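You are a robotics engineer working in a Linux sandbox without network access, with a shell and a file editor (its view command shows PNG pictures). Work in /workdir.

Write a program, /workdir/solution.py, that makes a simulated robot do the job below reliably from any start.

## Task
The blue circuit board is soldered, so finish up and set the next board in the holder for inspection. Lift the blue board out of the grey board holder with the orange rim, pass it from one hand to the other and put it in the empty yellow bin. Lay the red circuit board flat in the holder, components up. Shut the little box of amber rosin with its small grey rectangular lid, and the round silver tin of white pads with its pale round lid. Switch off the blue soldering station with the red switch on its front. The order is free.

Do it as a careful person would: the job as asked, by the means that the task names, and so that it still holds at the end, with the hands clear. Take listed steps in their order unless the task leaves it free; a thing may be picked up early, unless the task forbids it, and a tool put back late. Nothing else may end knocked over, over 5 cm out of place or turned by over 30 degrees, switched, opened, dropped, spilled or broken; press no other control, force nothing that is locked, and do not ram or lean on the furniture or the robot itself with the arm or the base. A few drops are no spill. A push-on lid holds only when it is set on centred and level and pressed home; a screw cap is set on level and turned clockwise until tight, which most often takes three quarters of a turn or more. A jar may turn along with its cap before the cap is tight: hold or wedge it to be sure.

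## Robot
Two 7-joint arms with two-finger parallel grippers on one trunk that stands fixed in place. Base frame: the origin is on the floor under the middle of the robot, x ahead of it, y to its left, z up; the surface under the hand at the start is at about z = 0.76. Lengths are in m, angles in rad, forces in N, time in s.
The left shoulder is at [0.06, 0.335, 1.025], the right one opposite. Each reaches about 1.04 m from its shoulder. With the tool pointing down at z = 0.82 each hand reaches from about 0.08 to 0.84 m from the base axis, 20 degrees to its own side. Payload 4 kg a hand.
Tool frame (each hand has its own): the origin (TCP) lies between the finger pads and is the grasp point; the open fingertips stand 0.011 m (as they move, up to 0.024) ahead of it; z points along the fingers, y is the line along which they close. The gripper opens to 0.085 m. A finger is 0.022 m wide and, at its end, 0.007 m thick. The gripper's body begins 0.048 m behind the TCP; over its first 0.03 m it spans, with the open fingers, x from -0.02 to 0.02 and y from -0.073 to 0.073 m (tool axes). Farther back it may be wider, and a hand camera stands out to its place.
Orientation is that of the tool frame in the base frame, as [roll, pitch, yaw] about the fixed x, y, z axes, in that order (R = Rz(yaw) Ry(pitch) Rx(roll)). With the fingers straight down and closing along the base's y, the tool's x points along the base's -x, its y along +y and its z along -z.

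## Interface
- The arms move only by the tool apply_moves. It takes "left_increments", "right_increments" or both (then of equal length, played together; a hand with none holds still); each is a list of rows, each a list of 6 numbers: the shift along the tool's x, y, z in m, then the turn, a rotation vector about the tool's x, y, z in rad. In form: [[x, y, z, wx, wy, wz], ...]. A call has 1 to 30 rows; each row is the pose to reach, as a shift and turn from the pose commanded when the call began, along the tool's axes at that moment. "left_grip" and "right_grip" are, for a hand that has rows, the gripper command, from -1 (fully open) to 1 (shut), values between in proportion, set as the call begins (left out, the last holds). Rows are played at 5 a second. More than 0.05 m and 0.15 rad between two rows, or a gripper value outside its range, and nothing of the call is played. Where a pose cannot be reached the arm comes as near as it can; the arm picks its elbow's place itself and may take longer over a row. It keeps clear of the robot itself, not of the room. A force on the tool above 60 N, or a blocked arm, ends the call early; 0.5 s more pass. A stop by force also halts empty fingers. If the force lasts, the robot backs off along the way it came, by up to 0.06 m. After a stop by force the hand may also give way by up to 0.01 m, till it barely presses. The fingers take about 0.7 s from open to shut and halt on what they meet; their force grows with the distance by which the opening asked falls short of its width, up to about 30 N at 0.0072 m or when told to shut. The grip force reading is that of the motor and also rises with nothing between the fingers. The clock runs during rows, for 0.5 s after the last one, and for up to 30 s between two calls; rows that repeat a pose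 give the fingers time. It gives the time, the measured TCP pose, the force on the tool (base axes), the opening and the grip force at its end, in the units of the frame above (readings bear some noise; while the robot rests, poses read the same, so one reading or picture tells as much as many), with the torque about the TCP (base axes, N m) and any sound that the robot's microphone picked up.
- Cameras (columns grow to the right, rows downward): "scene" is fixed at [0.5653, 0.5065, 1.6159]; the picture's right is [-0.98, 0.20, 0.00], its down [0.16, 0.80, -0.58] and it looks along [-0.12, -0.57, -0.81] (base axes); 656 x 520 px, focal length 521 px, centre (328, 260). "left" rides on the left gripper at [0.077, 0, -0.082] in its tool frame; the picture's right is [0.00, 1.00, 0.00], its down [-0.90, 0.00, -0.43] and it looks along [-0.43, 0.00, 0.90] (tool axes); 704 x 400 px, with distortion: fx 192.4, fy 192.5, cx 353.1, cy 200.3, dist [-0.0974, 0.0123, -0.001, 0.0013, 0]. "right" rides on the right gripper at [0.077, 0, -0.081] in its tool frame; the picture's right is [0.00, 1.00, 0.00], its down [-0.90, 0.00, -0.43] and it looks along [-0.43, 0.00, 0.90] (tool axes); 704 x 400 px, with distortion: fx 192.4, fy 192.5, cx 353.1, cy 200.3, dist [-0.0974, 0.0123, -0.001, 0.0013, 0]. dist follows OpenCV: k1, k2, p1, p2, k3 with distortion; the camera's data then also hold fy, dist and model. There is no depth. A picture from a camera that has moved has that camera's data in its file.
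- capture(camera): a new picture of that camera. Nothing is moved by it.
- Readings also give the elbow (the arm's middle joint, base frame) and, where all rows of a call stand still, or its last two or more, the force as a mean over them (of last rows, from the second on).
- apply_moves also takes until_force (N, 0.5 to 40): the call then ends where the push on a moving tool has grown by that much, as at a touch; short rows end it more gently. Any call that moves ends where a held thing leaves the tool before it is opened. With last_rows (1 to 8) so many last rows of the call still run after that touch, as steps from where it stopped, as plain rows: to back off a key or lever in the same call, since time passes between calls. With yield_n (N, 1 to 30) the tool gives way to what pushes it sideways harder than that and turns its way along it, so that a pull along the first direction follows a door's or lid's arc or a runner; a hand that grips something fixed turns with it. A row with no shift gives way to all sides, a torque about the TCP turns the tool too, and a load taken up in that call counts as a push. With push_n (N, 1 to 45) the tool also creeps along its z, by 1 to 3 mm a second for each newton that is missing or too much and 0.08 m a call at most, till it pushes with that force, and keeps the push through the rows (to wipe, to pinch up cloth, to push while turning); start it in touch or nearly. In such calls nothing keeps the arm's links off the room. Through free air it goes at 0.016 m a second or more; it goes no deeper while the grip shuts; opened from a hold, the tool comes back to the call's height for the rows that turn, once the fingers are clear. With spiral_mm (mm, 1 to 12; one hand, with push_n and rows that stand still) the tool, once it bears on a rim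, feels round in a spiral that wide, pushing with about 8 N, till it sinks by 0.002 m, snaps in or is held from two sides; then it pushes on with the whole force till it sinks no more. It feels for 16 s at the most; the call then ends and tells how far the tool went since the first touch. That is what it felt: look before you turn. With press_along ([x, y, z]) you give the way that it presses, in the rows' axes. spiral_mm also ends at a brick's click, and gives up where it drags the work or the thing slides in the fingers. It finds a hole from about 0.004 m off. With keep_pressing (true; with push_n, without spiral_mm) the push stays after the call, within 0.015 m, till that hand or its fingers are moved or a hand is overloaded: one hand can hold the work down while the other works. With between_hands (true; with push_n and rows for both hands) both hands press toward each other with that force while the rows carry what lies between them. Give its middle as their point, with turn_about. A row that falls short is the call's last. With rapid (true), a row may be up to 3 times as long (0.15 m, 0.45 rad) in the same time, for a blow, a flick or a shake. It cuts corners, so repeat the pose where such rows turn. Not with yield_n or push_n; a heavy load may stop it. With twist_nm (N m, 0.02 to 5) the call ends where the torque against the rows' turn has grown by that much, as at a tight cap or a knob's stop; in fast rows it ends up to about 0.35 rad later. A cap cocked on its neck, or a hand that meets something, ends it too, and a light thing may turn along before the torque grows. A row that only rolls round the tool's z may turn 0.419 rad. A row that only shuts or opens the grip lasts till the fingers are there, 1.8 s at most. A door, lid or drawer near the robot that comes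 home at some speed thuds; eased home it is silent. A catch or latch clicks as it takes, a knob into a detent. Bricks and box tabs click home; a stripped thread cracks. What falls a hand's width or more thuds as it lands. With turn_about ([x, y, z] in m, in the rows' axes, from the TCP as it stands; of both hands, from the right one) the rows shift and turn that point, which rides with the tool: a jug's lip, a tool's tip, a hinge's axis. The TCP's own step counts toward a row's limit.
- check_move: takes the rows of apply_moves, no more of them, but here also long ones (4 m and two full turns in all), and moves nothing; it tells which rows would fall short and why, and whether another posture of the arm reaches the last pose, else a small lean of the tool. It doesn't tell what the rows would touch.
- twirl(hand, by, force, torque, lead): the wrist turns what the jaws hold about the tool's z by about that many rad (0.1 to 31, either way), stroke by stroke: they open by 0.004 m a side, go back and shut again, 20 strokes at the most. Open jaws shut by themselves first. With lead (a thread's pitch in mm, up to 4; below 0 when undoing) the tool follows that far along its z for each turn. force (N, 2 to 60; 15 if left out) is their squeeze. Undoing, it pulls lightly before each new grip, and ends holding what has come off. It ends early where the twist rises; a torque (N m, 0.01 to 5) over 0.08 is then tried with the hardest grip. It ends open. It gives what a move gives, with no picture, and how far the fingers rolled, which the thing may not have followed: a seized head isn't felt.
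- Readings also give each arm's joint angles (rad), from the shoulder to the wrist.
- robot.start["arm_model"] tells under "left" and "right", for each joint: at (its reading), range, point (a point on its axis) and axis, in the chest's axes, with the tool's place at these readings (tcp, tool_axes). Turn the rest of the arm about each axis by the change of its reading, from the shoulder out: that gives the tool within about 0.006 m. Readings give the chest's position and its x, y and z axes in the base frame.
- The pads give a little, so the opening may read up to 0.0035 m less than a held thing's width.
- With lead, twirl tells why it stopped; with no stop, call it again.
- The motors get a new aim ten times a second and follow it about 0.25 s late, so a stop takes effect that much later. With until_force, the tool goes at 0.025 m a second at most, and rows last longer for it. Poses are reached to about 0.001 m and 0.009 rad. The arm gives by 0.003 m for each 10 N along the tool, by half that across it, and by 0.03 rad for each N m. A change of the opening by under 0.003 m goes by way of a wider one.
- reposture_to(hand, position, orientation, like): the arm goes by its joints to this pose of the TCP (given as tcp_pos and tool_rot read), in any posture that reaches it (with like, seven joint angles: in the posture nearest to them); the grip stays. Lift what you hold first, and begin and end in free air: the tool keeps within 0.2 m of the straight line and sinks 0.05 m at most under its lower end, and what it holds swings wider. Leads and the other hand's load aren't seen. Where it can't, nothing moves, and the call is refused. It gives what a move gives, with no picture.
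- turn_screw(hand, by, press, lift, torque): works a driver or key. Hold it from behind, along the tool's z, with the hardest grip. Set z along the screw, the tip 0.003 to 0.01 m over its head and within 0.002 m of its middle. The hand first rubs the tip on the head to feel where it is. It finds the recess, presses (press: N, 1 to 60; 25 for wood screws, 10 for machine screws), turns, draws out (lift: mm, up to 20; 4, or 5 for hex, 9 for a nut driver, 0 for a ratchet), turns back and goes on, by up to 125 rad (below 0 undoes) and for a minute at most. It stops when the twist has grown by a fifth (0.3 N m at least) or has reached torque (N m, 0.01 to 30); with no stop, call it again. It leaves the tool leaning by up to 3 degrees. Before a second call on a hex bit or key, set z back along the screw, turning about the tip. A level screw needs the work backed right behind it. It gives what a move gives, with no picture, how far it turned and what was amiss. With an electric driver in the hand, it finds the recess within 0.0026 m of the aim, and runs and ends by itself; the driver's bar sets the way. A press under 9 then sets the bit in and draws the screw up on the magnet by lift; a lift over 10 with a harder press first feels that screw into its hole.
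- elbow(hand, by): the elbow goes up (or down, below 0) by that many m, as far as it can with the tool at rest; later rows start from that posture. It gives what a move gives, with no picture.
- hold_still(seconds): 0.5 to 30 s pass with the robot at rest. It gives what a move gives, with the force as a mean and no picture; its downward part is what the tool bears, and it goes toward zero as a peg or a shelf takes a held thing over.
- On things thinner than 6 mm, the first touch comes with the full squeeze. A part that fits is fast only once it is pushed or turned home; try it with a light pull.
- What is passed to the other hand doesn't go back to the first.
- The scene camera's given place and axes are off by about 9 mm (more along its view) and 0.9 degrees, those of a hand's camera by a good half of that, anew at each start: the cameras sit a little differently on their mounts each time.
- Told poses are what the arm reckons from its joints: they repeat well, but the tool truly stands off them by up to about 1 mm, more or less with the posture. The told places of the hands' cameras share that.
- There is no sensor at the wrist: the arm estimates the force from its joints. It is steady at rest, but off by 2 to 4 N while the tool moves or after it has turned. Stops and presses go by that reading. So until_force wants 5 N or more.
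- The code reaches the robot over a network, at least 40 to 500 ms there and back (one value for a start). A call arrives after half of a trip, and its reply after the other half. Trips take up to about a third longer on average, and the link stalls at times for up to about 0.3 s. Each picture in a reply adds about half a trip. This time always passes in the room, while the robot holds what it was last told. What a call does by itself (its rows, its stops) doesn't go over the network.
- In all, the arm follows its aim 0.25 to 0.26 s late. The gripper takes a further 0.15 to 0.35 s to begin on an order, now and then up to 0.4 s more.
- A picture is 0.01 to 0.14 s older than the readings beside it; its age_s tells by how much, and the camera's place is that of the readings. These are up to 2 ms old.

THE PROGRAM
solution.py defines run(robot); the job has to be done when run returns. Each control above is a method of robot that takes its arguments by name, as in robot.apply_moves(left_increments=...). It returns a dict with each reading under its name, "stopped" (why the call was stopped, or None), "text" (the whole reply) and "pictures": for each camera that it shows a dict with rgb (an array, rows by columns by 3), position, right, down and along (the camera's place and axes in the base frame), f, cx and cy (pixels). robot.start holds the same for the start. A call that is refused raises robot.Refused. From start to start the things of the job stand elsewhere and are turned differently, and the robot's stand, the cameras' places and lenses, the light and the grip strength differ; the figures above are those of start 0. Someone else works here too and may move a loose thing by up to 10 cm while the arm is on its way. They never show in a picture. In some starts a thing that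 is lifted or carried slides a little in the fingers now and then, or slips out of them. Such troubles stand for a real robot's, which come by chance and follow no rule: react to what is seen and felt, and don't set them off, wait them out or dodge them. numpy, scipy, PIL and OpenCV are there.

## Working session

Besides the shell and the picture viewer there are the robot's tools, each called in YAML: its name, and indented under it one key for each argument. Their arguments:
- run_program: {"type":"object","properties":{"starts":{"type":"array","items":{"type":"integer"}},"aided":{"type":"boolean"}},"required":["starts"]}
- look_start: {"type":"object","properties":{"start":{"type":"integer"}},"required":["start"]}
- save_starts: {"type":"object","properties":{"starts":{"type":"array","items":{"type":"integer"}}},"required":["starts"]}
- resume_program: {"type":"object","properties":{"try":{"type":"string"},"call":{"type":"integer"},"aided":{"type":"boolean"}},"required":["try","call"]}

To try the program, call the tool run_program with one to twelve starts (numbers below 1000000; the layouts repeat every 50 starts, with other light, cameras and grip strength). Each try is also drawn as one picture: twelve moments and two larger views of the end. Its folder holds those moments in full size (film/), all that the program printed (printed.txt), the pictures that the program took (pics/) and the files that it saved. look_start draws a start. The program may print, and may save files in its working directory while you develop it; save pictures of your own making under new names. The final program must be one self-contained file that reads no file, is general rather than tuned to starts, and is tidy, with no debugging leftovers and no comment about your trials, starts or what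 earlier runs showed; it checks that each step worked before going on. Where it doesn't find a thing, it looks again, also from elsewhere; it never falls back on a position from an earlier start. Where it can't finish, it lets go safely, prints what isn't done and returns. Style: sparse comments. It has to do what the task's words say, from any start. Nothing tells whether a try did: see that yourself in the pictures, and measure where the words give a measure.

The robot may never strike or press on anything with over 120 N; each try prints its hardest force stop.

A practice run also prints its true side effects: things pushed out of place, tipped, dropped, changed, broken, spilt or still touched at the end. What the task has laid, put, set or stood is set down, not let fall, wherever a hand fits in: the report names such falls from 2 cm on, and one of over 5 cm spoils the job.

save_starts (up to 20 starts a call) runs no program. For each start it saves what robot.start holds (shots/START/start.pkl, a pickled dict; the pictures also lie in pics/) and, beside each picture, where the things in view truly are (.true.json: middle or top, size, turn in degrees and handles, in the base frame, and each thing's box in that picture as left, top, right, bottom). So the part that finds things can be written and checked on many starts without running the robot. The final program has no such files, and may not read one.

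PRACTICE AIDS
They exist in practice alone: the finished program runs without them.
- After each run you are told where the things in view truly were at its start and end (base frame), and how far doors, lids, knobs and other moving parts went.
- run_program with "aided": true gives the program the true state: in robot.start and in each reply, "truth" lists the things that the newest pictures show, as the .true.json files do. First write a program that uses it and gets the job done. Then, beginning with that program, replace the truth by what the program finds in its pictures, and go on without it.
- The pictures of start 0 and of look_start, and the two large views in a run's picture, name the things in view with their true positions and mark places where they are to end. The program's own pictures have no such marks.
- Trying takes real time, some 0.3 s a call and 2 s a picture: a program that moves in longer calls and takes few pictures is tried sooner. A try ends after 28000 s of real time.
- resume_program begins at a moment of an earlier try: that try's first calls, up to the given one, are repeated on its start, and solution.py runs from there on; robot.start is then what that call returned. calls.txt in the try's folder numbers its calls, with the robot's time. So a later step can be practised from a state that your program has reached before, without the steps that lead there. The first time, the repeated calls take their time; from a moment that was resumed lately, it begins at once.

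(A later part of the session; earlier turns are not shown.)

```bash
cd /workdir && ls && wc -l src/*.py && cat mk.sh && cat src/g_job.py | head -500
```

```text
dev
ed.py
ev.sh
lg.sh
mk.sh
mont.py
pic.py
pics
pr.sh
rel.py
res.py
runs
shots
solution.py
src
st.py
start0
summ.py
v
   84 src/a_geometry.py
  192 src/b_hand.py
  107 src/c_camera.py
  240 src/d_things.py
  273 src/e_bench.py
  247 src/f_fetch.py
  297 src/g_job.py
 1440 total
cd /workdir; if [ "$1" = final ]; then cat src/[a-z]_*.py > solution.py; else cat src/[a-z]_*.py dev/log.py dev/wrap.py $1 > solution.py; fi; python3 -c "import solution"
# ---------------------------------------------------------------- the job

LID_OFFSETS = np.array([(0, 0), (0, 0), (1, 0), (-1, 0), (0, 1), (0, -1)]) * 0.0015


class Job(Fetcher):
    def __init__(self, robot):
        super().__init__(robot)
        self.passed = False
        self.tries = self.misses = 0

    def take_stock(self):
        for hand in (self.right, self.left):
            self.park(hand)
            if not hand.survey:
                self.survey(hand)
        views = self.left.survey + self.right.survey
        for thing in (STATION, HOLDER, BLUE, RED, BIN, TIN, TIN_LID, ROSIN, ROSIN_LID, CARTON, DRIVER):
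            self.recognise(views, thing, *WHOLE_BENCH)
        monitor = find_monitor(views)
        if monitor is not None:
            self.places[MONITOR] = monitor
            self.places[FOOT] = at_height(monitor @ shift(-0.029), TABLE)
            self.places[NECK] = at_height(monitor @ shift(0.024), TABLE)
            self.recognise(views, ASHTRAY, at(monitor, (-0.08, 0, 0))[:2], 0.12)

    def switch_off(self):
        station = self.whereabouts(STATION)
        hand = self.use(self.left)
        station = station @ turn(z=PI if station[0, 0] < 0 else 0)
        front = station @ shift(0.002 - STATION.half[0], 0, 0.045) @ turn(y=-PI / 2)

        def look_at_front(sideways):
            self.travel(hand, station @ down((-0.15, sideways, 0.09), PI, -1.0), 0.085)
            return self.look(hand)

        def glow(view):
            display = fuse([view], grid(front @ shift(0.025), (0.012, 0.035), 0.001), lambda rgb: rgb[..., 0] - rgb[..., 2])
            return np.mean(display > 60)

        views = [look_at_front(sideways) for sideways in (0.02, -0.04)]
        if self.tries and glow(views[-1]) < 0.02:
            return
        switch, share = search(views, SWITCH, front @ shift(-0.012), (0.008, 0.045), (0.02, 0.02, 0.004, 0.001, 0.001, 0.5))
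        if share < SWITCH.sure:
            raise Setback("the red switch could not be made out")
        off_side = at(switch, (0, 0, SWITCH.top)) - (0, 0, 0.006)
        touch = down(off_side, yaw_of(station) + PI, -0.9) @ shift(-0.011, 0, -tip(0))
        inward = station[:3, 0]
        hand.move(shift(*-0.04 * inward) @ shift(z=0.02) @ touch, opening=0)
        hand.move(shift(*-0.012 * inward) @ touch)
        hand.feel(shift(*0.012 * inward) @ touch, min(8 + 3 * self.tries, 14), 0.001)
        hand.play(hand.line(shift(*-0.05 * inward) @ shift(z=0.02) @ touch, 0.015))
        if glow(look_at_front(-0.04)) > 0.02:
            raise Setback("the station's display is still lit")

    def pick_board(self, hand, board, tilts=(0.0,)):
        """Take a board by its capacitor, best with the fingers closing toward the board's middle."""
        spot = capacitor(board)
        ways = [(swing, tilt) for tilt in tilts for swing in np.arange(24) * PI / 12]
        grips = [down(spot + (0, 0, 0.004 + 0.005 * abs(tilt)), bearing(spot) + PI / 2 + swing, tilt)
                 @ shift(-0.006 * np.sign(tilt), 0, -tip(0.008)) for swing, tilt in ways]
        self.pick(hand, board, grips, 0.018, 0.008, [abs(np.sin(swing)) + 10 * abs(tilt) for swing, tilt in ways])

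    def pass_blue_board(self):
        giver, taker = self.use(self.right), self.left
        if not giver.load:
            self.pick_board(giver, BLUE, (0.0, 0.15, -0.15, 0.3, -0.3))
        take = down((0.022, 0, 0.001), 0, -0.95) @ shift(z=-0.009)
        short = shift(z=-0.06)
        options = []
        for z, x, y, yaw in itertools.product((0.045, 0.065, 0.085), (0.42, 0.49), (0.03, -0.03, -0.09), (1.57, 2.0, 1.2)):
            board = shift(x, y, TABLE + z) @ turn(z=yaw)
            below = min(thing.distance(pose, at(at_height(board, TABLE))) for thing, pose in self.places.items() if thing is not BLUE)
            options.append((z - 0.2 * min(below, 0.06) + 0.002 * abs(yaw - 1.57), board))
        board = next((board for _, board in sorted(options, key=lambda option: option[0])
                      if self.clearance([board @ take, board @ take @ short], 0.07, (BLUE,)) > 0.008
                      and giver.reaches(board @ inv(giver.held)) and taker.reaches(board @ take, board @ take @ short)), None)
        if board is None:
            raise Setback("there is no room to pass the blue board")
        self.carry(giver, board @ inv(giver.held))
        self.measure_load(giver, self.look(giver))
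        self.travel(taker, giver.pose @ giver.held @ take @ short, 0.068)
        self.measure_load(giver, self.look(giver))
        board = giver.pose @ giver.held
        seen, share = fit([self.look(taker)], BLUE, board, (0.002, 0.002, 0.0005, 0.002, 0.002, 0.01))
        board = seen if share > BLUE.sure else board
        if taker.feel(board @ take, 8, 0.005) or abs(taker.grip(0) - 2 * BLUE.half[1]) > 0.004:
            taker.grip(0.068)
            taker.move(taker.aim @ short)
            raise Setback("the second hand did not get the blue board")
        taker.load, taker.held, taker.held_width = BLUE, inv(taker.pose) @ board, taker.width
        self.passed = True
        self.let_go(giver)
        giver.move(shift(*-0.08 * board[:3, 0]) @ shift(z=0.03) @ giver.aim)

    def pose_in_bin(self, hand):
        """The tool pose that brings the board to the bin's floor as level as the walls allow."""
        floor = self.whereabouts(BIN) @ shift(z=BIN_FLOOR)
        corners = at(hand.held, np.array([(x, y, 0) for x in (-1, 1) for y in (-1, 1)]) * (*BLUE.half, 0))
        shape = np.vstack([hand_points(hand.width + 0.011), corners])
        yaws = (0, PI, 0.3, PI - 0.3, PI / 2, -PI / 2)
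        for pitch, along, yaw in itertools.product(np.arange(0, 1.0, 0.05), (0, -0.02, -0.035), yaws):
            frame = turn(z=yaw) @ shift(along) @ turn(y=-pitch) @ inv(hand.held)
            frame = floor @ shift(z=-at(frame, corners)[:, 2].min()) @ frame
            if self.fits_in_bin(at(frame, shape)) and hand.reaches(frame, shift(z=0.08) @ frame):
                return frame
        raise Setback("the hand does not fit into the bin")

    def bin_blue_board(self):
        if not self.passed:
            self.pass_blue_board()
        hand = self.use(self.left)
        if not hand.load:
            self.pick_board(hand, BLUE)
        self.carry(hand, shift(z=0.068) @ self.pose_in_bin(hand))
        self.confirm(hand, BIN)
        goal = self.pose_in_bin(hand)
        self.carry(hand, shift(z=0.068) @ goal)
        if not hand.feel(shift(z=0.008) @ goal, 9, 0.005):
            hand.land(goal, 0.006)
        if not self.check_load(hand) or hand.pose[2, 3] > goal[2, 3] + 0.01:
            raise Setback("the blue board was not brought to the bin's floor")
        self.let_go(hand)
        board, views = self.locate(hand, BLUE)
        self.recognise(views, BIN, at(board)[:2], 0.13)
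        if not self.in_bin(board):
            raise Setback("the blue board is not in the bin")

    def confirm(self, hand, target):
        """One picture before setting down: how the load sits, and where its target stands now."""
        view = self.look(hand)
        self.measure_load(hand, view)
        view.hide(at(view.tool, hand.load_points))
        pose, share = fit([view], target, self.places[target])
        if share < 0.85 * target.sure:
            if self.recognise([view], target, at(pose)[:2], 0.13) is None:
                self.locate(hand, target)
            raise Setback(f"the {target.name} is no longer where it was")
        self.places[target] = pose
        return pose

    def lean_red_board(self, hand):
        """Set the board down with one long edge in the pocket and the other on the rim."""
        leaning = shift(0, 0.0028 - RED.half[1], BED) @ turn(x=0.1) @ shift(y=RED.half[1])
        if not hand.load:
            self.pick_board(hand, RED)
        ways = [turn(z=yaw) @ leaning for yaw in (0, PI)]
        holder = self.whereabouts(HOLDER)
        index = self.choose(hand, [holder @ way @ inv(hand.held) for way in ways], 0.02, (RED, HOLDER))
        if index is None:
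            self.put_back(hand)
            raise Setback("the holder cannot be reached with this grip")
        self.carry(hand, self.peek_pose(hand, shift(z=0.026) @ holder @ ways[index] @ inv(hand.held)))
        holder = self.confirm(hand, HOLDER)
        self.carry(hand, shift(z=0.016) @ holder @ ways[index] @ inv(hand.held))
        self.measure_load(hand, self.look(hand))
        goal = holder @ ways[index] @ inv(hand.held)
        hand.settle(shift(z=0.01) @ goal)
        hand.land(shift(z=-0.01) @ hand.aim, 0.002)
        if self.check_load(hand):
            self.let_go(hand)

    def peek_pose(self, hand, above):
        """A pose near `above` in which the load does not hide what is under that pose."""
        yaw = hand.chain.split(above)[5]
        reach = 2 * hand.load.half[1] + 0.008
        for swing in (0, 0.6, -0.6, 1.2, -1.2, 1.6, -1.6):
            frame = shift(*at(turn(z=yaw + swing), (reach, 0, 0))) @ above
            if self.clearance([frame], hand.width, (hand.load,), hand.load_points) > 0.007 and hand.reaches(frame):
                return frame
        return shift(*at(turn(z=yaw), (0.02, 0, 0.07))) @ above

    def seat_red_board(self):
        if HOLDER.distance(self.whereabouts(HOLDER), at(self.whereabouts(BLUE))) < 0.005:
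            raise Setback("the holder is not empty")
        hand = self.hand_for(RED, HOLDER)
        if hand.load or HOLDER.distance(self.places[HOLDER], at(self.places[RED])) > 0.005:
            self.lean_red_board(hand)
        fingers = [down((0, 0, tip(0)), yaw) for yaw in (0, PI)]
        index = self.choose(hand, [shift(z=0.04) @ self.places[HOLDER] @ frame for frame in fingers], 0, (RED, HOLDER))
        yaw = yaw_of(self.places[HOLDER]) + PI * (index or 0)
        holder, views = self.locate(hand, HOLDER, yaw)
        board, share = search(views, RED, holder @ shift(z=BED + 0.002), 0.02, ASKEW)
        lies = inv(holder) @ board if share > 0.4 else None
        if lies is None or abs(lies[0, 3]) > 0.0065 or abs(lies[1, 3]) > 0.009 or abs(lies[1, 0]) > 0.15:
            self.lean_red_board(hand)
            raise Setback("the red board lay askew on the holder")
        side = np.sign(lies[1, 3] - 0.03 * lies[1, 2])
        yaw = yaw_of(holder) + PI * round(wrap(yaw - yaw_of(holder)) / PI)

        def fingertips(y, z):
            return down(at(holder, (lies[0, 3], side * (y + 0.007), z + tip(0))), yaw)

        edge = RED.half[1] + abs(lies[1, 3])
        self.travel(hand, fingertips(edge - 0.006, 0.028), 0)
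        hand.feel(fingertips(edge - 0.006, 0.016), step=0.001)
        level = max(hand.pose[2, 3] - tip(0) - holder[2, 3] - 0.0011, 0.0192)
        hand.move(fingertips(edge + 0.004, level + 0.004))
        hand.move(fingertips(edge + 0.004, level), 0.002)
        hand.feel(fingertips(RED.half[1] - 0.003, level), 8, 0.001)
        hand.move(fingertips(0.007, 0.028))
        hand.feel(fingertips(0.007, 0.010), 10, 0.0015)
        height = hand.pose[2, 3] - tip(0) - holder[2, 3]
        self.rise(hand, SAFE)
        if height > BED + RED.top + 0.002:
            raise Setback("the red board still rests on the rim")
        holder, views = self.locate(hand, HOLDER, yaw)
        board, share = fit(views, RED, holder @ shift(lies[0, 3], 0, BED))
        if share < 0.4 or abs(at(inv(holder) @ board)[1]) > 0.0015:
            raise Setback("the red board is not seen in the pocket")

    def lid_grips(self, hand, vessel, lid):
        """The grips on the lid that leave the hand room above the vessel, and their width."""
        if lid.round:
            return [down((0, 0, tip(0.063)), yaw) for yaw in np.arange(16) * PI / 8], 0.063
        widths = (0.017, 0.034) * 2
        grips = [down((0, 0, tip(width)), quarter * PI / 2) for quarter, width in enumerate(widths)]
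        index = self.choose(hand, [self.places[vessel] @ shift(z=vessel.top) @ grip for grip in grips], 0.04, (vessel, lid))
        return ([], 0) if index is None else (grips[index % 2::2], widths[index])

    def shut(self, vessel, lid, seat):
        """Set the lid on, centred and level, and press until it snaps home."""
        hand = self.hand_for(vessel, lid)
        if not hand.load:
            grips, width = self.lid_grips(hand, vessel, lid)
            if not grips:
                raise Setback(f"there is no room above the {vessel.name}")
            self.pick(hand, lid, grips, width + 0.01, width)
        ways = [turn(z=yaw) @ shift(z=seat) for yaw in np.arange(0, 2 * PI, PI / 8 if lid.round else PI)]
        frames = [self.places[vessel] @ way @ inv(hand.held) for way in ways]
        index = self.choose(hand, frames, hand.width + 0.011, (vessel, lid))
        if index is None:
            self.put_back(hand)
            raise Setback(f"the {vessel.name} cannot be reached with this grip")
        self.carry(hand, self.peek_pose(hand, shift(z=0.04 - seat) @ frames[index]))
        goal = self.confirm(hand, vessel) @ ways[index] @ inv(hand.held)
        self.carry(hand, shift(z=0.04 - seat) @ goal)
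        hand.settle(shift(z=0.006) @ goal @ shift(*LID_OFFSETS[self.misses % len(LID_OFFSETS)]))
        hand.heard.clear()
        if not hand.feel(shift(z=-0.011) @ hand.aim, step=0.001) or not self.check_load(hand):
            raise Setback(f"the {lid.name} did not meet the {vessel.name}")
        hand.press(15)
        if not any("snap" in sound for sound in hand.heard):
            self.misses += 1
            hand.play(hand.line(shift(z=0.025) @ hand.aim, 0.005))
            raise Setback(f"the {lid.name} did not snap home")
        self.let_go(hand)
        pose, share = fit(self.inspect(hand, at(self.places[vessel])), lid, self.places[vessel] @ shift(z=seat))
        if "pop" in hand.heard[-1] or share < 0.5 or norm((at(pose) - at(self.places[vessel]))[:2]) > 0.004:
            raise Setback(f"the {lid.name} is not seen on the {vessel.name}")

    def shut_tin(self):
        self.shut(TIN, TIN_LID, 0.023)

    def rosin_in_the_open(self):
        return (ROSIN in self.places and self.right.load is not ROSIN and self.driver_home is None
                and self.lid_grips(self.hand_for(ROSIN, ROSIN_LID), ROSIN, ROSIN_LID)[0])

    def shut_rosin(self):
        if not self.rosin_in_the_open():
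            self.free_hands()
            self.peer(self.use(self.right))
            self.whereabouts(ROSIN)
            if not self.rosin_in_the_open():
                self.fetch_rosin()
        self.shut(ROSIN, ROSIN_LID, 0.013)

    def attempt(self, step, task):
        """Try a step until it has worked; if it will not, say so and free the hands."""
        self.misses = 0
        for self.tries in range(12):
            try:
                return step()
            except Setback as setback:
                print(f"{task}: {setback}")
                for hand in self.hands:
                    self.check_load(hand)
        print("NOT DONE:", task)
        try:
            self.free_hands()
        except Setback:
            for hand in filter(self.check_load, self.hands):
                hand.land(at_height(hand.aim, TABLE), 0.0)
                self.let_go(hand)


def run(robot):
    job = Job(robot)
    job.attempt(job.take_stock, "look over the bench")
    job.attempt(job.switch_off, "switch off the soldering station")
    job.attempt(job.shut_tin, "shut the tin")
    job.attempt(job.bin_blue_board, "put the blue board in the bin")
    job.attempt(job.seat_red_board, "lay the red board in the holder")
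    job.attempt(job.shut_rosin, "shut the rosin box")
    job.attempt(job.tidy_up, "put borrowed things back")
    job.attempt(lambda: [job.park(hand) for hand in job.hands], "take the hands away")
```

```bash
cd /workdir && cat src/a_geometry.py src/b_hand.py src/c_camera.py
```

```text
"""Finish up at the soldering bench: swap the boards, shut both containers, switch the station off.

Poses are 4x4 frames in the base frame. A thing's frame lies in the middle of its underside.
"""
import functools
import itertools

import cv2
import numpy as np
from scipy import ndimage
from scipy.optimize import least_squares
from scipy.spatial.transform import Rotation

TABLE = 0.76
PI = np.pi
FLIP = np.diag([-1.0, 1.0, -1.0, 1.0])
norm, inv = np.linalg.norm, np.linalg.inv


class Setback(Exception):
    """A step did not go as planned; it may be tried again after a new look."""


# ---------------------------------------------------------------- geometry

def shift(x=0.0, y=0.0, z=0.0):
    frame = np.eye(4)
    frame[:3, 3] = x, y, z
    return frame


def turn(x=0.0, y=0.0, z=0.0):
    frame = np.eye(4)
    frame[:3, :3] = cv2.Rodrigues(np.array([x, y, z], float))[0]
    return frame


def nudge(six):
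    return shift(*six[:3]) @ turn(*six[3:])


def six_of(frame):
    return np.r_[frame[:3, 3], Rotation.from_matrix(frame[:3, :3]).as_rotvec()]


def at(frame, points=(0.0, 0.0, 0.0)):
    return np.asarray(points) @ frame[:3, :3].T + frame[:3, 3]


def wrap(angle):
    return (angle + PI) % (2 * PI) - PI


def bearing(vector):
    return np.arctan2(vector[1], vector[0])


def yaw_of(frame):
    return bearing(frame[:, 0])


def tilt_of(frame):
    return np.arccos(np.clip(frame[2, 2], -1, 1))


def down(position, yaw, tilt=0.0, roll=0.0):
    """Fingers down, the camera behind them as seen along yaw; tilt > 0 lowers the camera."""
    return shift(*position) @ turn(z=yaw) @ turn(x=roll) @ turn(y=-tilt) @ FLIP


def at_height(frame, z):
    return shift(z=z - frame[2, 3]) @ frame


def backed(frame, distance):
    """A leaning tool's pose, drawn back level."""
    return shift(*at(turn(z=bearing(frame[:, 2])), (-distance, 0, 0))) @ frame


def tip(width):
    """How far the fingertips stand ahead of the TCP at this opening."""
    return 0.0111 + 0.955 * (np.sqrt(0.0571 ** 2 - (width / 2 - 0.0049) ** 2) - 0.043)


# ---------------------------------------------------------------- arms

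def finger_points(width, side):
    """Cross-sections of one finger in the tool frame, from its tip to its knuckle."""
    knuckle = 0.063 - 0.38 * width
    levels = [(0.011, 0.007, tip(width)), (0.011, 0.013, tip(width) - 0.02), (0.0135, 0.027, tip(width) - 0.045),
              (0.02, knuckle, -0.05), (0.02, knuckle, -0.07)]
    return np.array([[(x, side * (width / 2 + y), z) for x in (-half, half) for y in (0, thick)]
                     for half, thick, z in levels])


@functools.lru_cache(64)
def hand_points(width):
    """Points on the whole hand in the tool frame: fingers, wrist, camera and its mount."""
    fingers = [np.linspace(a, b, 4).reshape(-1, 3) for side in (-1, 1)
               for levels in [finger_points(width, side)] for a, b in zip(levels, levels[1:])]
    wrist = [(0.046 * np.cos(a), 0.046 * np.sin(a), -z) for a in np.arange(12) * PI / 6 for z in np.arange(0.08, 0.36, 0.025)]
    blocks = [(x, side * y, -z) for side in (-1, 0, 1) for x, y, z in
              [(-0.055, 0.016, 0.075), (-0.055, 0.016, 0.115), (0.062, 0.015, 0.086), (0.089, 0.015, 0.074),
               (0.097, 0.015, 0.088), (0.105, 0.015, 0.104), (0.085, 0.046, 0.135), (0.085, 0.046, 0.165)]]
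    return np.vstack([*fingers, wrist, blocks])


class Chain:
    """Kinematics of one arm."""

    def __init__(self, model, chest):
        self.home = np.array(model["at"])
        self.low = np.array(model["range"])[:, 0] + 0.15
        self.high = np.array(model["range"])[:, 1] - (0.15, 0.15, 0.15, 0.05, 0.15, 0.15, 0.15)
        self.points = at(chest, model["point"])
        self.axes = np.array(model["axis"]) @ chest[:3, :3].T
        self.tool = chest @ shift(*model["tcp"])
        self.tool[:3, :3] = Rotation.from_matrix(chest[:3, :3] @ np.array(model["tool_axes"]).T).as_matrix()
        self.shoulder = self.points[1]

    def forward(self, angles):
        moved, points, axes = np.eye(4), [], []
        for point, axis, angle in zip(self.points, self.axes, angles - self.home):
            points.append(at(moved, point))
            axes.append(moved[:3, :3] @ axis)
            moved = moved @ turn(*axis * angle)
            moved[:3, 3] += points[-1] - at(moved, point)
        return moved @ self.tool, np.array(points), np.array(axes)

    def heading(self, frame):
        return bearing(at(frame, (0, 0, -0.31)) - self.shoulder)

    def split(self, frame):
        """A tool pose as position, lean and yaw, the yaw unwound as the last joint's range asks."""
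        x, y, z, w = Rotation.from_matrix((frame @ FLIP)[:3, :3]).as_quat()
        heading = self.heading(frame)
        yaw = heading + (2 * np.arctan2(z, w) - heading) % (2 * PI)
        return np.r_[at(frame), six_of(frame @ FLIP @ turn(z=-yaw))[3:5], yaw]

    def solve(self, frame):
        """Joint angles with the elbow up and the forearm untwisted, or None if the pose is out of easy reach."""
        heading, side = self.heading(frame), self.axes[0, 2]
        roll = (self.split(frame)[5] - heading - PI) * self.axes[6, 2]
        angles = np.array([heading * side, 0.7, 0.0, 1.2, 0.0, 1.0, roll])
        for _ in range(40):
            tool, points, axes = self.forward(angles)
            miss = np.r_[at(frame) - at(tool), 0.3 * six_of(frame @ inv(tool))[3:]]
            if norm(miss) < 2e-4:
                return angles
            jacobian = np.vstack([np.cross(axes, at(tool) - points).T, 0.3 * axes.T])
            jacobian[:, 4] = 0
            step = jacobian.T @ np.linalg.solve(jacobian @ jacobian.T + 1e-4 * np.eye(6), miss)
            angles = np.clip(angles + step / max(1, abs(step).max() / 0.4), self.low, self.high)
        return None


class Hand:
    def __init__(self, robot, side, readings):
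        self.robot, self.side, self.readings = robot, side, readings
        chest = shift(*readings["chest position"])
        chest[:3, :3] = np.array(readings["chest axes"]).T
        self.chain = Chain(readings["arm_model"][side], chest)
        self.aim = self.pose
        self.mount = np.zeros(6)
        self.heard = []
        self.survey = []
        self.load = self.held = self.held_width = None

    @property
    def pose(self):
        frame = shift(*self.readings[self.side + "_tcp_pos"])
        frame[:3, :3] = Rotation.from_euler("xyz", self.readings[self.side + "_tool_rot"]).as_matrix()
        return frame

    @property
    def width(self):
        return self.readings[self.side + "_width"]

    @property
    def angles(self):
        return np.array(self.readings[self.side + "_joint angles"])

    @property
    def load_points(self):
        return at(self.held, self.load.hull) if self.load else np.zeros((0, 3))

    def call(self, control, **arguments):
        try:
            reply = getattr(self.robot, control)(**arguments)
        except self.robot.Refused as refusal:
            raise Setback(f"{control} was refused: {refusal}") from refusal
        self.readings.update(reply)
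        self.heard += [line for line in reply["text"].splitlines() if line.startswith("heard")]
        return reply

    def play(self, frames, opening=None, **options):
        """Run through the poses, one a row. Returns why the robot stopped early, or None."""
        if opening is not None:
            options[self.side + "_grip"] = float(np.clip(1 - 2 * opening / 0.085, -1, 1))
        for first in range(0, len(frames), 30):
            part = frames[first:first + 30]
            options[self.side + "_increments"] = [six_of(inv(self.aim) @ frame).tolist() for frame in part]
            stopped = self.call("apply_moves", **options)["stopped"]
            self.aim = part[-1] if not stopped and self.is_at(part[-1], 0.002) else self.pose
            if stopped or self.aim is not part[-1]:
                return stopped
        return None

    def is_at(self, frame, within):
        miss = six_of(inv(frame) @ self.pose)
        return norm(miss[:3]) < within and norm(miss[3:]) < 12 * within

    def line(self, goal, step, swing=0.13, begin=None):
        begin, end = self.chain.split(self.aim if begin is None else begin), self.chain.split(goal)
        wound = self.chain.heading(self.aim) + PI + self.angles[6] * self.chain.axes[6, 2]
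        begin[5] = wound + wrap(begin[5] - wound)
        rows = int(max(norm((end - begin)[:3]) / step, norm((end - begin)[3:]) / swing)) + 1
        return [shift(*p[:3]) @ turn(*p[3:5]) @ turn(z=p[5]) @ FLIP for p in np.linspace(begin, end, rows + 1)[1:]]

    def move(self, goal, step=0.03, opening=None, swing=0.13):
        stopped = self.play(self.line(goal, step, swing) + [goal], opening)
        if not stopped and not self.is_at(goal, 0.002):
            stopped = self.play(self.line(goal, step) + [goal])
        if stopped or not self.is_at(goal, 0.004):
            raise Setback(f"the {self.side} hand did not arrive ({stopped or 'out of reach'})")

    def settle(self, goal):
        """Move there, then cancel what the joints' friction leaves over by coming down anew."""
        self.move(goal, 0.015)
        for _ in range(2):
            miss = (at(goal, (0, 0, 0.02)) - at(self.pose, (0, 0, 0.02)))[:2]
            if norm(miss) > 0.0005:
                self.play([shift(*miss, z) @ self.aim for z in (0.008, 0.008, 0.004, 0, 0)])

    def feel(self, goal, force=5, step=0.002):
        """Move slowly toward the goal; true if something was touched on the way."""
        return self.play(self.line(goal, step, 0.03), until_force=force) is not None

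    def land(self, goal, beyond):
        """Feel down till the load bears. The force reading jumps as the arm sets off, so an early touch is tried again."""
        for force in (5, 8):
            if not self.feel(shift(z=-beyond) @ goal, force, 0.0013) or self.pose[2, 3] < goal[2, 3] + 0.002:
                break

    def grip(self, opening):
        self.play([self.aim] * 3, opening)
        return self.width

    def press(self, force):
        self.play([self.aim] * 8, push_n=force)

    def reposture(self, goal, stray):
        """Go by the joints to the usual posture, unless the tool would stray too far from the line."""
        angles = self.chain.solve(goal)
        if angles is None or norm(at(self.chain.forward((angles + self.angles) / 2)[0] - (goal + self.pose) / 2)) > stray:
            return False
        try:
            stopped = self.call("reposture_to", hand=self.side, position=at(goal).tolist(), like=angles.tolist(),
                                orientation=Rotation.from_matrix(goal[:3, :3]).as_euler("xyz").tolist())["stopped"]
        except Setback:
            return False
        self.aim = self.pose if stopped else goal
        if stopped:
            raise Setback(f"the {self.side} hand was stopped: {stopped}")
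        return True

    def swing(self, goal):
        """A long move through free air, in stretches that keep the posture from drifting."""
        for frame in self.line(goal, 0.13, 0.45):
            if not self.reposture(frame, 0.02):
                self.move(frame)

    def reaches(self, *frames):
        return all(self.chain.solve(frame) is not None for frame in frames)


# ---------------------------------------------------------------- cameras

class View:
    """One picture of a hand's camera."""

    def __init__(self, hand, picture):
        self.hand, self.tool, self.width = hand, hand.pose, hand.width
        self.told = shift(*picture["position"])
        self.told[:3, :3] = Rotation.from_matrix(np.array([picture[k] for k in ("right", "down", "along")]).T).as_matrix()
        self.lens = np.array([[picture["f"], 0, picture["cx"]], [0, picture["fy"], picture["cy"]], [0, 0, 1]])
        self.distortion = np.array(picture["dist"], float)
        rgb = np.asarray(picture["rgb"], np.float32)
        cast = np.median((rgb / (rgb.mean(2, keepdims=True) + 1e-3))[:240:4, ::4], (0, 1))
        self.rgb = rgb / np.clip(cast, 0.8, 1.2)
        self.take_mount()

    def take_mount(self):
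        self.frame = self.told @ nudge(self.hand.mount)
        self.open = np.zeros(self.rgb.shape[:2], np.float32)
        self.open[3:int(self.project(at(self.tool, (0.02, 0, -0.048)))[1]), 3:-3] = 1
        for side in (-1, 1):
            levels = finger_points(self.width, side)
            for pair in zip(levels, levels[1:]):
                self.hide(at(self.tool, np.vstack(pair)))

    def hide(self, points):
        hull = cv2.convexHull(np.round(self.project(points)).astype(np.int32))
        cv2.fillConvexPoly(self.open, hull, 0)
        cv2.polylines(self.open, [hull], True, 0, 5)

    def project(self, points):
        x, y, z = np.moveaxis(at(inv(self.frame), points), -1, 0)
        z = np.maximum(z, np.hypot(x, y) / 3.2 + 1e-9)
        x, y = x / z, y / z
        k1, k2, p1, p2, k3 = self.distortion
        r = x * x + y * y
        gain = 1 + r * (k1 + r * (k2 + r * k3))
        bent = np.stack([x * gain + 2 * p1 * x * y + p2 * (r + 2 * x * x),
                         y * gain + 2 * p2 * x * y + p1 * (r + 2 * y * y)], -1)
        return bent * np.diag(self.lens)[:2] + self.lens[:2, 2]

    def detail(self, points):
        sight = points - at(self.frame)
        return (abs(sight[..., 2]) + 0.01) / norm(sight, axis=-1) ** 3

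    def rays(self, pixels):
        """Unit rays in the camera's frame."""
        flat = cv2.undistortPointsIter(np.array(pixels, float).reshape(-1, 1, 2), self.lens, self.distortion,
                                       None, None, (3, 60, 1e-9)).reshape(-1, 2)
        rays = np.c_[flat, np.ones(len(flat))]
        return rays / norm(rays, axis=1, keepdims=True)


def sample(image, pixels):
    return cv2.remap(image, pixels.astype(np.float32), None, cv2.INTER_LINEAR)


def grid(plane, half, cell):
    x, y = (np.arange(-round(h / cell), round(h / cell) + 1) * cell for h in np.broadcast_to(half, 2))
    return at(plane, np.stack(np.broadcast_arrays(x[:, None], y, 0.0), -1))


def fuse(views, points, feature):
    """A feature of the colours at these points, as a mean in which near and square-on views count most."""
    total = weights = 0
    for view in views:
        pixels = view.project(points)
        weight = sample(view.open, pixels) * view.detail(points) ** 1.5
        total, weights = total + feature(sample(view.rgb, pixels)) * weight, weights + weight
    return (total / np.where(weights > 0, weights, np.nan)).astype(np.float32)


def calibrate(views):
    """How the camera truly sits on its mount, from bench features seen in several views."""
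    sift, features, pairs = cv2.SIFT_create(contrastThreshold=0.02), [], []
    for view in views:
        eye = view.frame
        cell = (eye[2, 3] - TABLE) / 250
        points = grid(shift(*at(eye, (0, 0, 200 * cell))[:2], TABLE + 0.005), 350 * cell, cell)
        pixels = view.project(points)
        top = np.clip(sample(view.rgb.mean(2), pixels), 0, 255).astype(np.uint8)
        keys, codes = sift.detectAndCompute(top, sample(cv2.erode(view.open, np.ones((25, 25))), pixels).astype(np.uint8))
        if len(keys) > 10:
            places = points[0, 0] + np.array([(key.pt[1] - 0.25, key.pt[0] - 0.25, 0) for key in keys]) * cell
            features.append((view.told, places, view.rays(view.project(places)), codes))
    for index, (eye, places, rays, codes) in enumerate(features):
        for eye2, places2, rays2, codes2 in features[:index]:
            same = np.array([(a.queryIdx, a.trainIdx) for a, b in cv2.BFMatcher().knnMatch(codes, codes2, k=2)
                             if a.distance < 0.7 * b.distance and norm(places[a.queryIdx] - places2[a.trainIdx]) < 0.03])
            if len(same) > 5 and norm(at(eye) - at(eye2)) > 0.03:
                pairs.append((eye, rays[same[:, 0]], eye2, rays2[same[:, 1]]))

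    def misses(mount):
        out = [mount[:3] * 60, mount[3:] * 30]
        for eye, rays, eye2, rays2 in pairs:
            eye, eye2 = eye @ nudge(mount), eye2 @ nudge(mount)
            a, b, base = rays @ eye[:3, :3].T, rays2 @ eye2[:3, :3].T, at(eye2) - at(eye)
            out.append(200 * np.cross(a, b) @ base / np.hypot(norm(np.cross(base, a), axis=1), norm(np.cross(base, b), axis=1)))
        return np.concatenate(out)

    rough = least_squares(misses, np.zeros(6), loss="soft_l1", x_scale=0.01)
    fine = least_squares(misses, rough.x, loss="cauchy", f_scale=0.3, x_scale=0.01)
    if (abs(fine.fun) < 0.6).sum() < 100:
        raise Setback("the camera's mount could not be measured")
    return fine.x
```

```bash
cd /workdir && cat src/d_things.py
```

```text
# ---------------------------------------------------------------- things

class Thing:
    """A rectangle or disc of one colour, `top` above the thing's underside.

    hue is (degrees, spread), or None for what is merely paler than the bench. Where the sides
    have that colour too, it reaches down to the height `skirt`. The thing counts as seen when
    the share `sure` of its outline matches; of each side, the middle share `straight` is used.
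    """

    def __init__(self, name, size, top, hue=None, skirt=None, body=None, sure=0.8, straight=(0.8, 0.8)):
        self.name, self.top, self.hue, self.sure, self.straight = name, top, hue, sure, straight
        self.round = np.isscalar(size)
        self.half = np.broadcast_to(size, 2) / 2
        self.skirt = top if skirt is None else skirt
        self.body = np.array(body or (*2 * self.half, top))
        self.hull = self.outline(32)[0] * 1.1

    def outline(self, count):
        """Points on the edge and their outward normals."""
        if self.round:
            angles = np.arange(count) * 2 * PI / count
            normals = np.c_[np.cos(angles), np.sin(angles), np.zeros(count)]
            return normals * self.half[0], normals
        along = np.tile(np.linspace(-1, 1, count // 4), 4)[:, None] * (*self.straight, 0)
        normals = np.repeat([(1.0, 0, 0), (0, 1, 0), (-1, 0, 0), (0, -1, 0)], count // 4, axis=0)
        return (normals + along * normals[:, [1, 0, 2]]) * (*self.half, 0), normals

    def strength(self, rgb):
        if self.hue is None:
            return rgb.min(-1)
        hue, saturation, value = cv2.split(cv2.cvtColor(rgb, cv2.COLOR_RGB2HSV))
        off = abs((hue - self.hue[0] + 180) % 360 - 180)
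        return np.clip(2.5 - 2 * off / self.hue[1], 0, 1) * saturation * value

    def strength_in_glare(self, rgb):
        return self.strength(rgb) + (0 if self.hue is None else np.maximum(rgb.min(-1) - 140, 0))

    def likeness(self, rgb):
        if self.hue is None:
            return 2.5 * np.log(self.strength(rgb) + 8)
        return np.clip((self.strength(rgb) / (rgb.max(-1) + 15) - 0.12) / 0.25, 0, 1)

    def distance(self, pose, points):
        local = at(inv(pose @ shift(z=self.body[2] / 2)), points)
        beyond = abs(local) - self.body / 2
        if self.round:
            beyond = np.stack([(norm(local[..., :2] / self.body[:2], axis=-1) - 0.5) * self.body[0], beyond[..., 2]], -1)
        return norm(np.maximum(beyond, 0), axis=-1) + np.minimum(beyond.max(-1), 0)


class Binned(Thing):
    """A thing that may lie on the bin's yellow, which would eat into its own colour at the edge."""

    def strength_in_glare(self, rgb):
        return super().strength_in_glare(rgb) - BIN.strength(rgb)


class Faceted(Thing):
    """A thing with faces in deep shade: its edge is where the colour ends, however dark."""

    def strength_in_glare(self, rgb):
        return 100 * self.strength(rgb) / (rgb.max(-1) + 30)


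BLUE = Binned("blue board", (0.076, 0.046), 0.0016, (212, 22), sure=0.6)
RED = Thing("red board", (0.0693, 0.0525), 0.0016, (358, 18), sure=0.55)
HOLDER = Thing("board holder", (0.0922, 0.0617), 0.020, (27, 12), skirt=0.017, body=(0.11, 0.08, 0.026), sure=0.65)
BIN = Thing("yellow bin", (0.18, 0.125), 0.06, (49, 13), skirt=0.0, sure=0.7)
TIN = Thing("tin", 0.0591, 0.022, body=(0.063, 0.063, 0.026), sure=0.6)
TIN_LID = Thing("tin lid", 0.0625, 0.003, sure=0.7)
ROSIN = Thing("rosin box", (0.031, 0.0139), 0.0125, (28, 18), body=(0.034, 0.017, 0.013))
ROSIN_LID = Thing("rosin lid", (0.0337, 0.0168), 0.004)
STATION = Thing("soldering station", (0.135, 0.112), 0.09, (208, 22), skirt=0.002, body=(0.17, 0.115, 0.095), sure=0.5)
SWITCH = Thing("red switch", (0.021, 0.0125), 0.004, (0, 20), sure=0.6)
MONITOR = Thing("monitor", (0.024, 0.452), 0.28)
FOOT = Thing("monitor's foot", 0.162, 0.0105, body=(0.162, 0.214, 0.0105))
NECK = Thing("monitor's neck", (0.024, 0.058), 0.19)
ASHTRAY = Thing("ashtray", 0.083, 0.094, sure=0.5)
CARTON = Thing("carton", (0.062, 0.048), 0.018, sure=0.6)
DRIVER = Faceted("screwdriver", (0.093, 0.0175), 0.0105, (9, 12), skirt=0.0055, body=(0.092, 0.018, 0.016),
                 sure=0.55, straight=(0.66, 0.25))
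DRIVER_TIP = (0.102, 0.0, 0.008)
DRIVER.hull = np.array([(x, radius * np.cos(a), 0.008 + radius * np.sin(a)) for x in np.linspace(-0.042, 0.102, 13)
                        for radius in [np.interp(x, (0.033, 0.052), (0.009, 0.002))] for a in np.arange(6) * PI / 3])

BED = 0.014
BIN_FLOOR = 0.004


def scan(views, thing, plane, half, count=5):
    """The likeliest poses of the thing on a plane, by how well its outline shows."""
    cell = max(0.0015, thing.half[0] / 20)
    picture = fuse(views, grid(plane @ shift(z=thing.top), half + thing.half[0] * 1.5, cell), thing.likeness)
    picture = cv2.GaussianBlur(picture, (0, 0), 0.7)
    points, normals = thing.outline(24)
    pad = int(norm(thing.half) / cell) + 3
    padded = np.pad(picture, pad, mode="edge")

    def seen_at(offsets):
        return [padded[i:i + picture.shape[0], j:j + picture.shape[1]]
                for i, j in np.round(offsets[:, :2] / cell).astype(int) + pad]

    best, yaws = np.full(picture.shape, -9.0), np.zeros(picture.shape)
    for yaw in [0.0] if thing.round else np.arange(0, PI, 1.75 * cell / thing.half[0]):
        inner, outer = (seen_at(at(turn(z=yaw), points + side * 1.5 * cell * normals)) for side in (-1, 1))
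        steps = [cv2.patchNaNs(np.minimum(a - b, 1 + 0.05 * (a - b)), 0.15) for a, b in zip(inner, outer)]
        sides = np.array([sum(steps[k:k + 3]) / 3 for k in range(0, 24, 3)])
        score = 0.7 * sides.mean(0) + 0.3 * sides.min(0)
        yaws[score > best] = yaw
        best = np.maximum(best, score)
    peaks = np.argwhere((best == ndimage.maximum_filter(best, 11)) & (best > 0.2))
    peaks = sorted(peaks, key=lambda peak: -best[tuple(peak)])[:count]
    return [plane @ shift(*(peak - np.array(picture.shape) // 2) * cell) @ turn(z=yaws[tuple(peak)]) for peak in peaks]


def find_edges(view, thing, pose, span):
    """Outline points in view, where their edge lies in the picture, its normal, and whether there is one."""
    points, normals = thing.outline(64)
    facing = ((at(inv(pose) @ view.frame) - points) * normals).sum(1) > 0
    points[:, 2] = np.where(facing, thing.skirt, thing.top)
    pixels = view.project(at(pose, points))
    along = view.project(at(pose, points + 1e-4 * np.cross((0, 0, 1), normals))) - pixels
    along /= norm(along, axis=1, keepdims=True) + 1e-12
    outward = along[:, ::-1] * (-1, 1)
    offsets = np.arange(-span - 2, span + 2.1, 0.25)
    line = pixels[:, None] + offsets[:, None] * outward[:, None]
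    profile = thing.strength_in_glare(sum(sample(view.rgb, line + k * along[:, None]) for k in (-1, 0, 1)) / 3)
    fall = profile[:, :-8] - profile[:, 8:]
    level = profile[:, :-8] + profile[:, 8:] if thing.hue is None else profile.max(1, keepdims=True)
    contrast = (fall / (level + 25))[:, 4:-4]
    window = contrast.argmax(1)[:, None] + np.arange(9)
    weights = np.take_along_axis(np.maximum(fall, 1e-3), window, 1) ** 2
    found = (weights * offsets[window + 4]).sum(1) / weights.sum(1)
    shown = sample(view.open, pixels[None])[0] > 0.99
    return points[shown], (pixels + found[:, None] * outward)[shown], outward[shown], contrast.max(1)[shown] > 0.05


LYING = (0.02, 0.02, 0.0003, 0.001, 0.001, 0.5)
ASKEW = (0.02, 0.02, 0.004, 0.1, 0.1, 0.5)


def fit(views, thing, guess, slack=LYING, held=False):
    """Refine a pose on the thing's edges. Returns it with the share of the outline that matches.

    A held thing's pose is in the tool frame. slack tells how far each of its six ways may give.
    """
    carriers = [view.tool if held else np.eye(4) for view in views]
    change = np.zeros(6)

    def misses(six):
        return np.concatenate([((view.project(at(carrier @ guess @ nudge(six), points)) - pixels) * normals).sum(1)
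                               for view, carrier, (points, pixels, normals, _) in zip(views, carriers, edges)])

    for span in (max(3, 70 * thing.half[0]), 2.5, 1.5):
        edges = [find_edges(view, thing, carrier @ guess @ nudge(change), span) for view, carrier in zip(views, carriers)]
        real = np.concatenate([edge[3] for edge in edges])
        change = least_squares(lambda six: np.r_[np.arctan(misses(six)[real] * 2 / span) * span / 2, six / slack],
                               change, x_scale=0.01, max_nfev=12).x
    matching = real & (abs(misses(change)) < max(0.9, 25 * thing.half[0]))
    return guess @ nudge(change), matching.sum() / max(len(matching), 32)


def lid_in_fingers(view, lid, held):
    """A held lid's pose as this camera sees it: midway between the fingers, and where its ends show best.

    In the hand's shade the lid may be paler or darker than what lies behind it.
    """
    shade = np.log(view.rgb + 8)
    fingers = grid(view.tool @ shift(0.011, 0, tip(view.width) - 0.012) @ turn(y=PI / 2), (0.01, view.width / 2 + 0.013), 0.00025)
    edges = abs(ndimage.gaussian_filter1d(sample(shade, view.project(fingers)).mean((0, 2)), 2, order=1)) ** 0.5
    mirrored = np.convolve(edges - edges.mean(), edges - edges.mean())[len(edges) - 25:len(edges) + 24]
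    held = shift(y=(mirrored.argmax() - 24) * 0.000125 - held[1, 3]) @ held
    points, normals = lid.outline(64)
    near, far = (side * normals @ held[0, :3] > 0.7 for side in (1, -1))
    ends = [[points[end] + (0, 0, z) + gap * normals[end] for gap in (-0.0007, 0.0007)]
            for end, z in ((far, lid.top), (near, lid.top), (near, 0))]

    def contrast(x):
        pairs = [sample(shade, view.project(at(view.tool @ shift(x) @ held, end))) for end in ends]
        steps = [norm(np.median(inner - outer, axis=0)) for inner, outer in pairs]
        return np.log1p(np.array(steps) / 0.06) @ (2, 1, 1) - 60 * abs(x)
    return shift(max(np.arange(-40, 41) * 0.00025, key=contrast)) @ held


def best_views(views, pose, count=3):
    def worth(view):
        return view.detail(at(pose)) * sample(view.open, view.project(at(pose))[None, None])[0, 0]
    return sorted(views, key=worth)[-count:]


def search(views, thing, plane, half, slack=LYING):
    """The best pose of the thing within `half` of the plane's origin, with its matching share."""
    fits = [fit(best_views(views, guess), thing, guess, slack) for guess in scan(views, thing, plane, np.array(half))]
    ranked = [(share - 0.06 * rank, rank) for rank, (_, share) in enumerate(fits)]
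    return fits[max(ranked)[1]] if fits else (None, 0.0)


def capacitor(board):
    return np.array([0.009 - board.half[0], board.half[1] - 0.008, 0.0])


def right_way_round(views, thing, pose):
    """An outline leaves a half turn open: a board's pale socket or the screwdriver's shaft settles it."""
    def paleness(spot, half):
        return fuse(best_views(views, pose), grid(spot, half, 0.001), lambda rgb: np.log(rgb[..., 1] + 8))

    def mark(frame):
        if thing is not DRIVER:
            return np.nanmean(paleness(frame @ shift(*thing.half - 0.009, 0.005), 0.002))
        across = np.median(np.nan_to_num(paleness(frame @ shift(0.068, 0, 0.008), (0.018, 0.01)), nan=4.0), axis=0)
        return (across[4:-4] - np.maximum(across[:-8], across[8:])).max()
    return max((pose, pose @ turn(z=PI)), key=mark)


def find_monitor(views):
    """The monitor's pose from the lower edge of its lit screen, or None. Its y runs to the left end."""
    screen_height, border, best = TABLE + 0.08, 0.02, np.zeros((0, 3))
    for view in views:
        lit = cv2.morphologyEx((view.rgb.min(2) > 150).astype(np.uint8), cv2.MORPH_OPEN, np.ones((5, 5)))
        _, labels, stats, _ = cv2.connectedComponentsWithStats(lit)
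        for label in np.flatnonzero(stats[:, cv2.CC_STAT_AREA] > 9000)[1:]:
            edge = cv2.findContours((labels == label).astype(np.uint8), cv2.RETR_EXTERNAL, cv2.CHAIN_APPROX_NONE)[0][0]
            rays = view.rays(edge) @ view.frame[:3, :3].T
            rays = rays[rays[:, 2] < -0.15]
            points = at(view.frame) + rays * (screen_height - view.frame[2, 3]) / rays[:, 2:]
            for a, b in zip(points[::10], points[40::10]):
                across = np.cross(b - a, (0, 0, 1)) / (norm(b - a) + 1e-9)
                behind = (points - a) @ across * np.sign(across[0])
                if abs(across[0]) > 0.8 and (behind < -0.01).mean() < 0.05 and (abs(behind) < 0.003).sum() > len(best):
                    best = points[abs(behind) < 0.003]
    if len(best) < 80:
        return None
    yaw = -np.arctan(np.polyfit(best[:, 1], best[:, 0], 1)[0])
    line = shift(*best.mean(0)) @ turn(z=yaw)
    strip = fuse(views, grid(line @ shift(0, 0.25, 0.008), (0, 0.25), 0.001), lambda rgb: rgb.min(-1))[0]
    left_end = np.argmax(strip < strip[0] / 2) * 0.001 + border
    return line @ shift(MONITOR.half[0] - 0.0035, left_end - MONITOR.half[1], -0.03)
```

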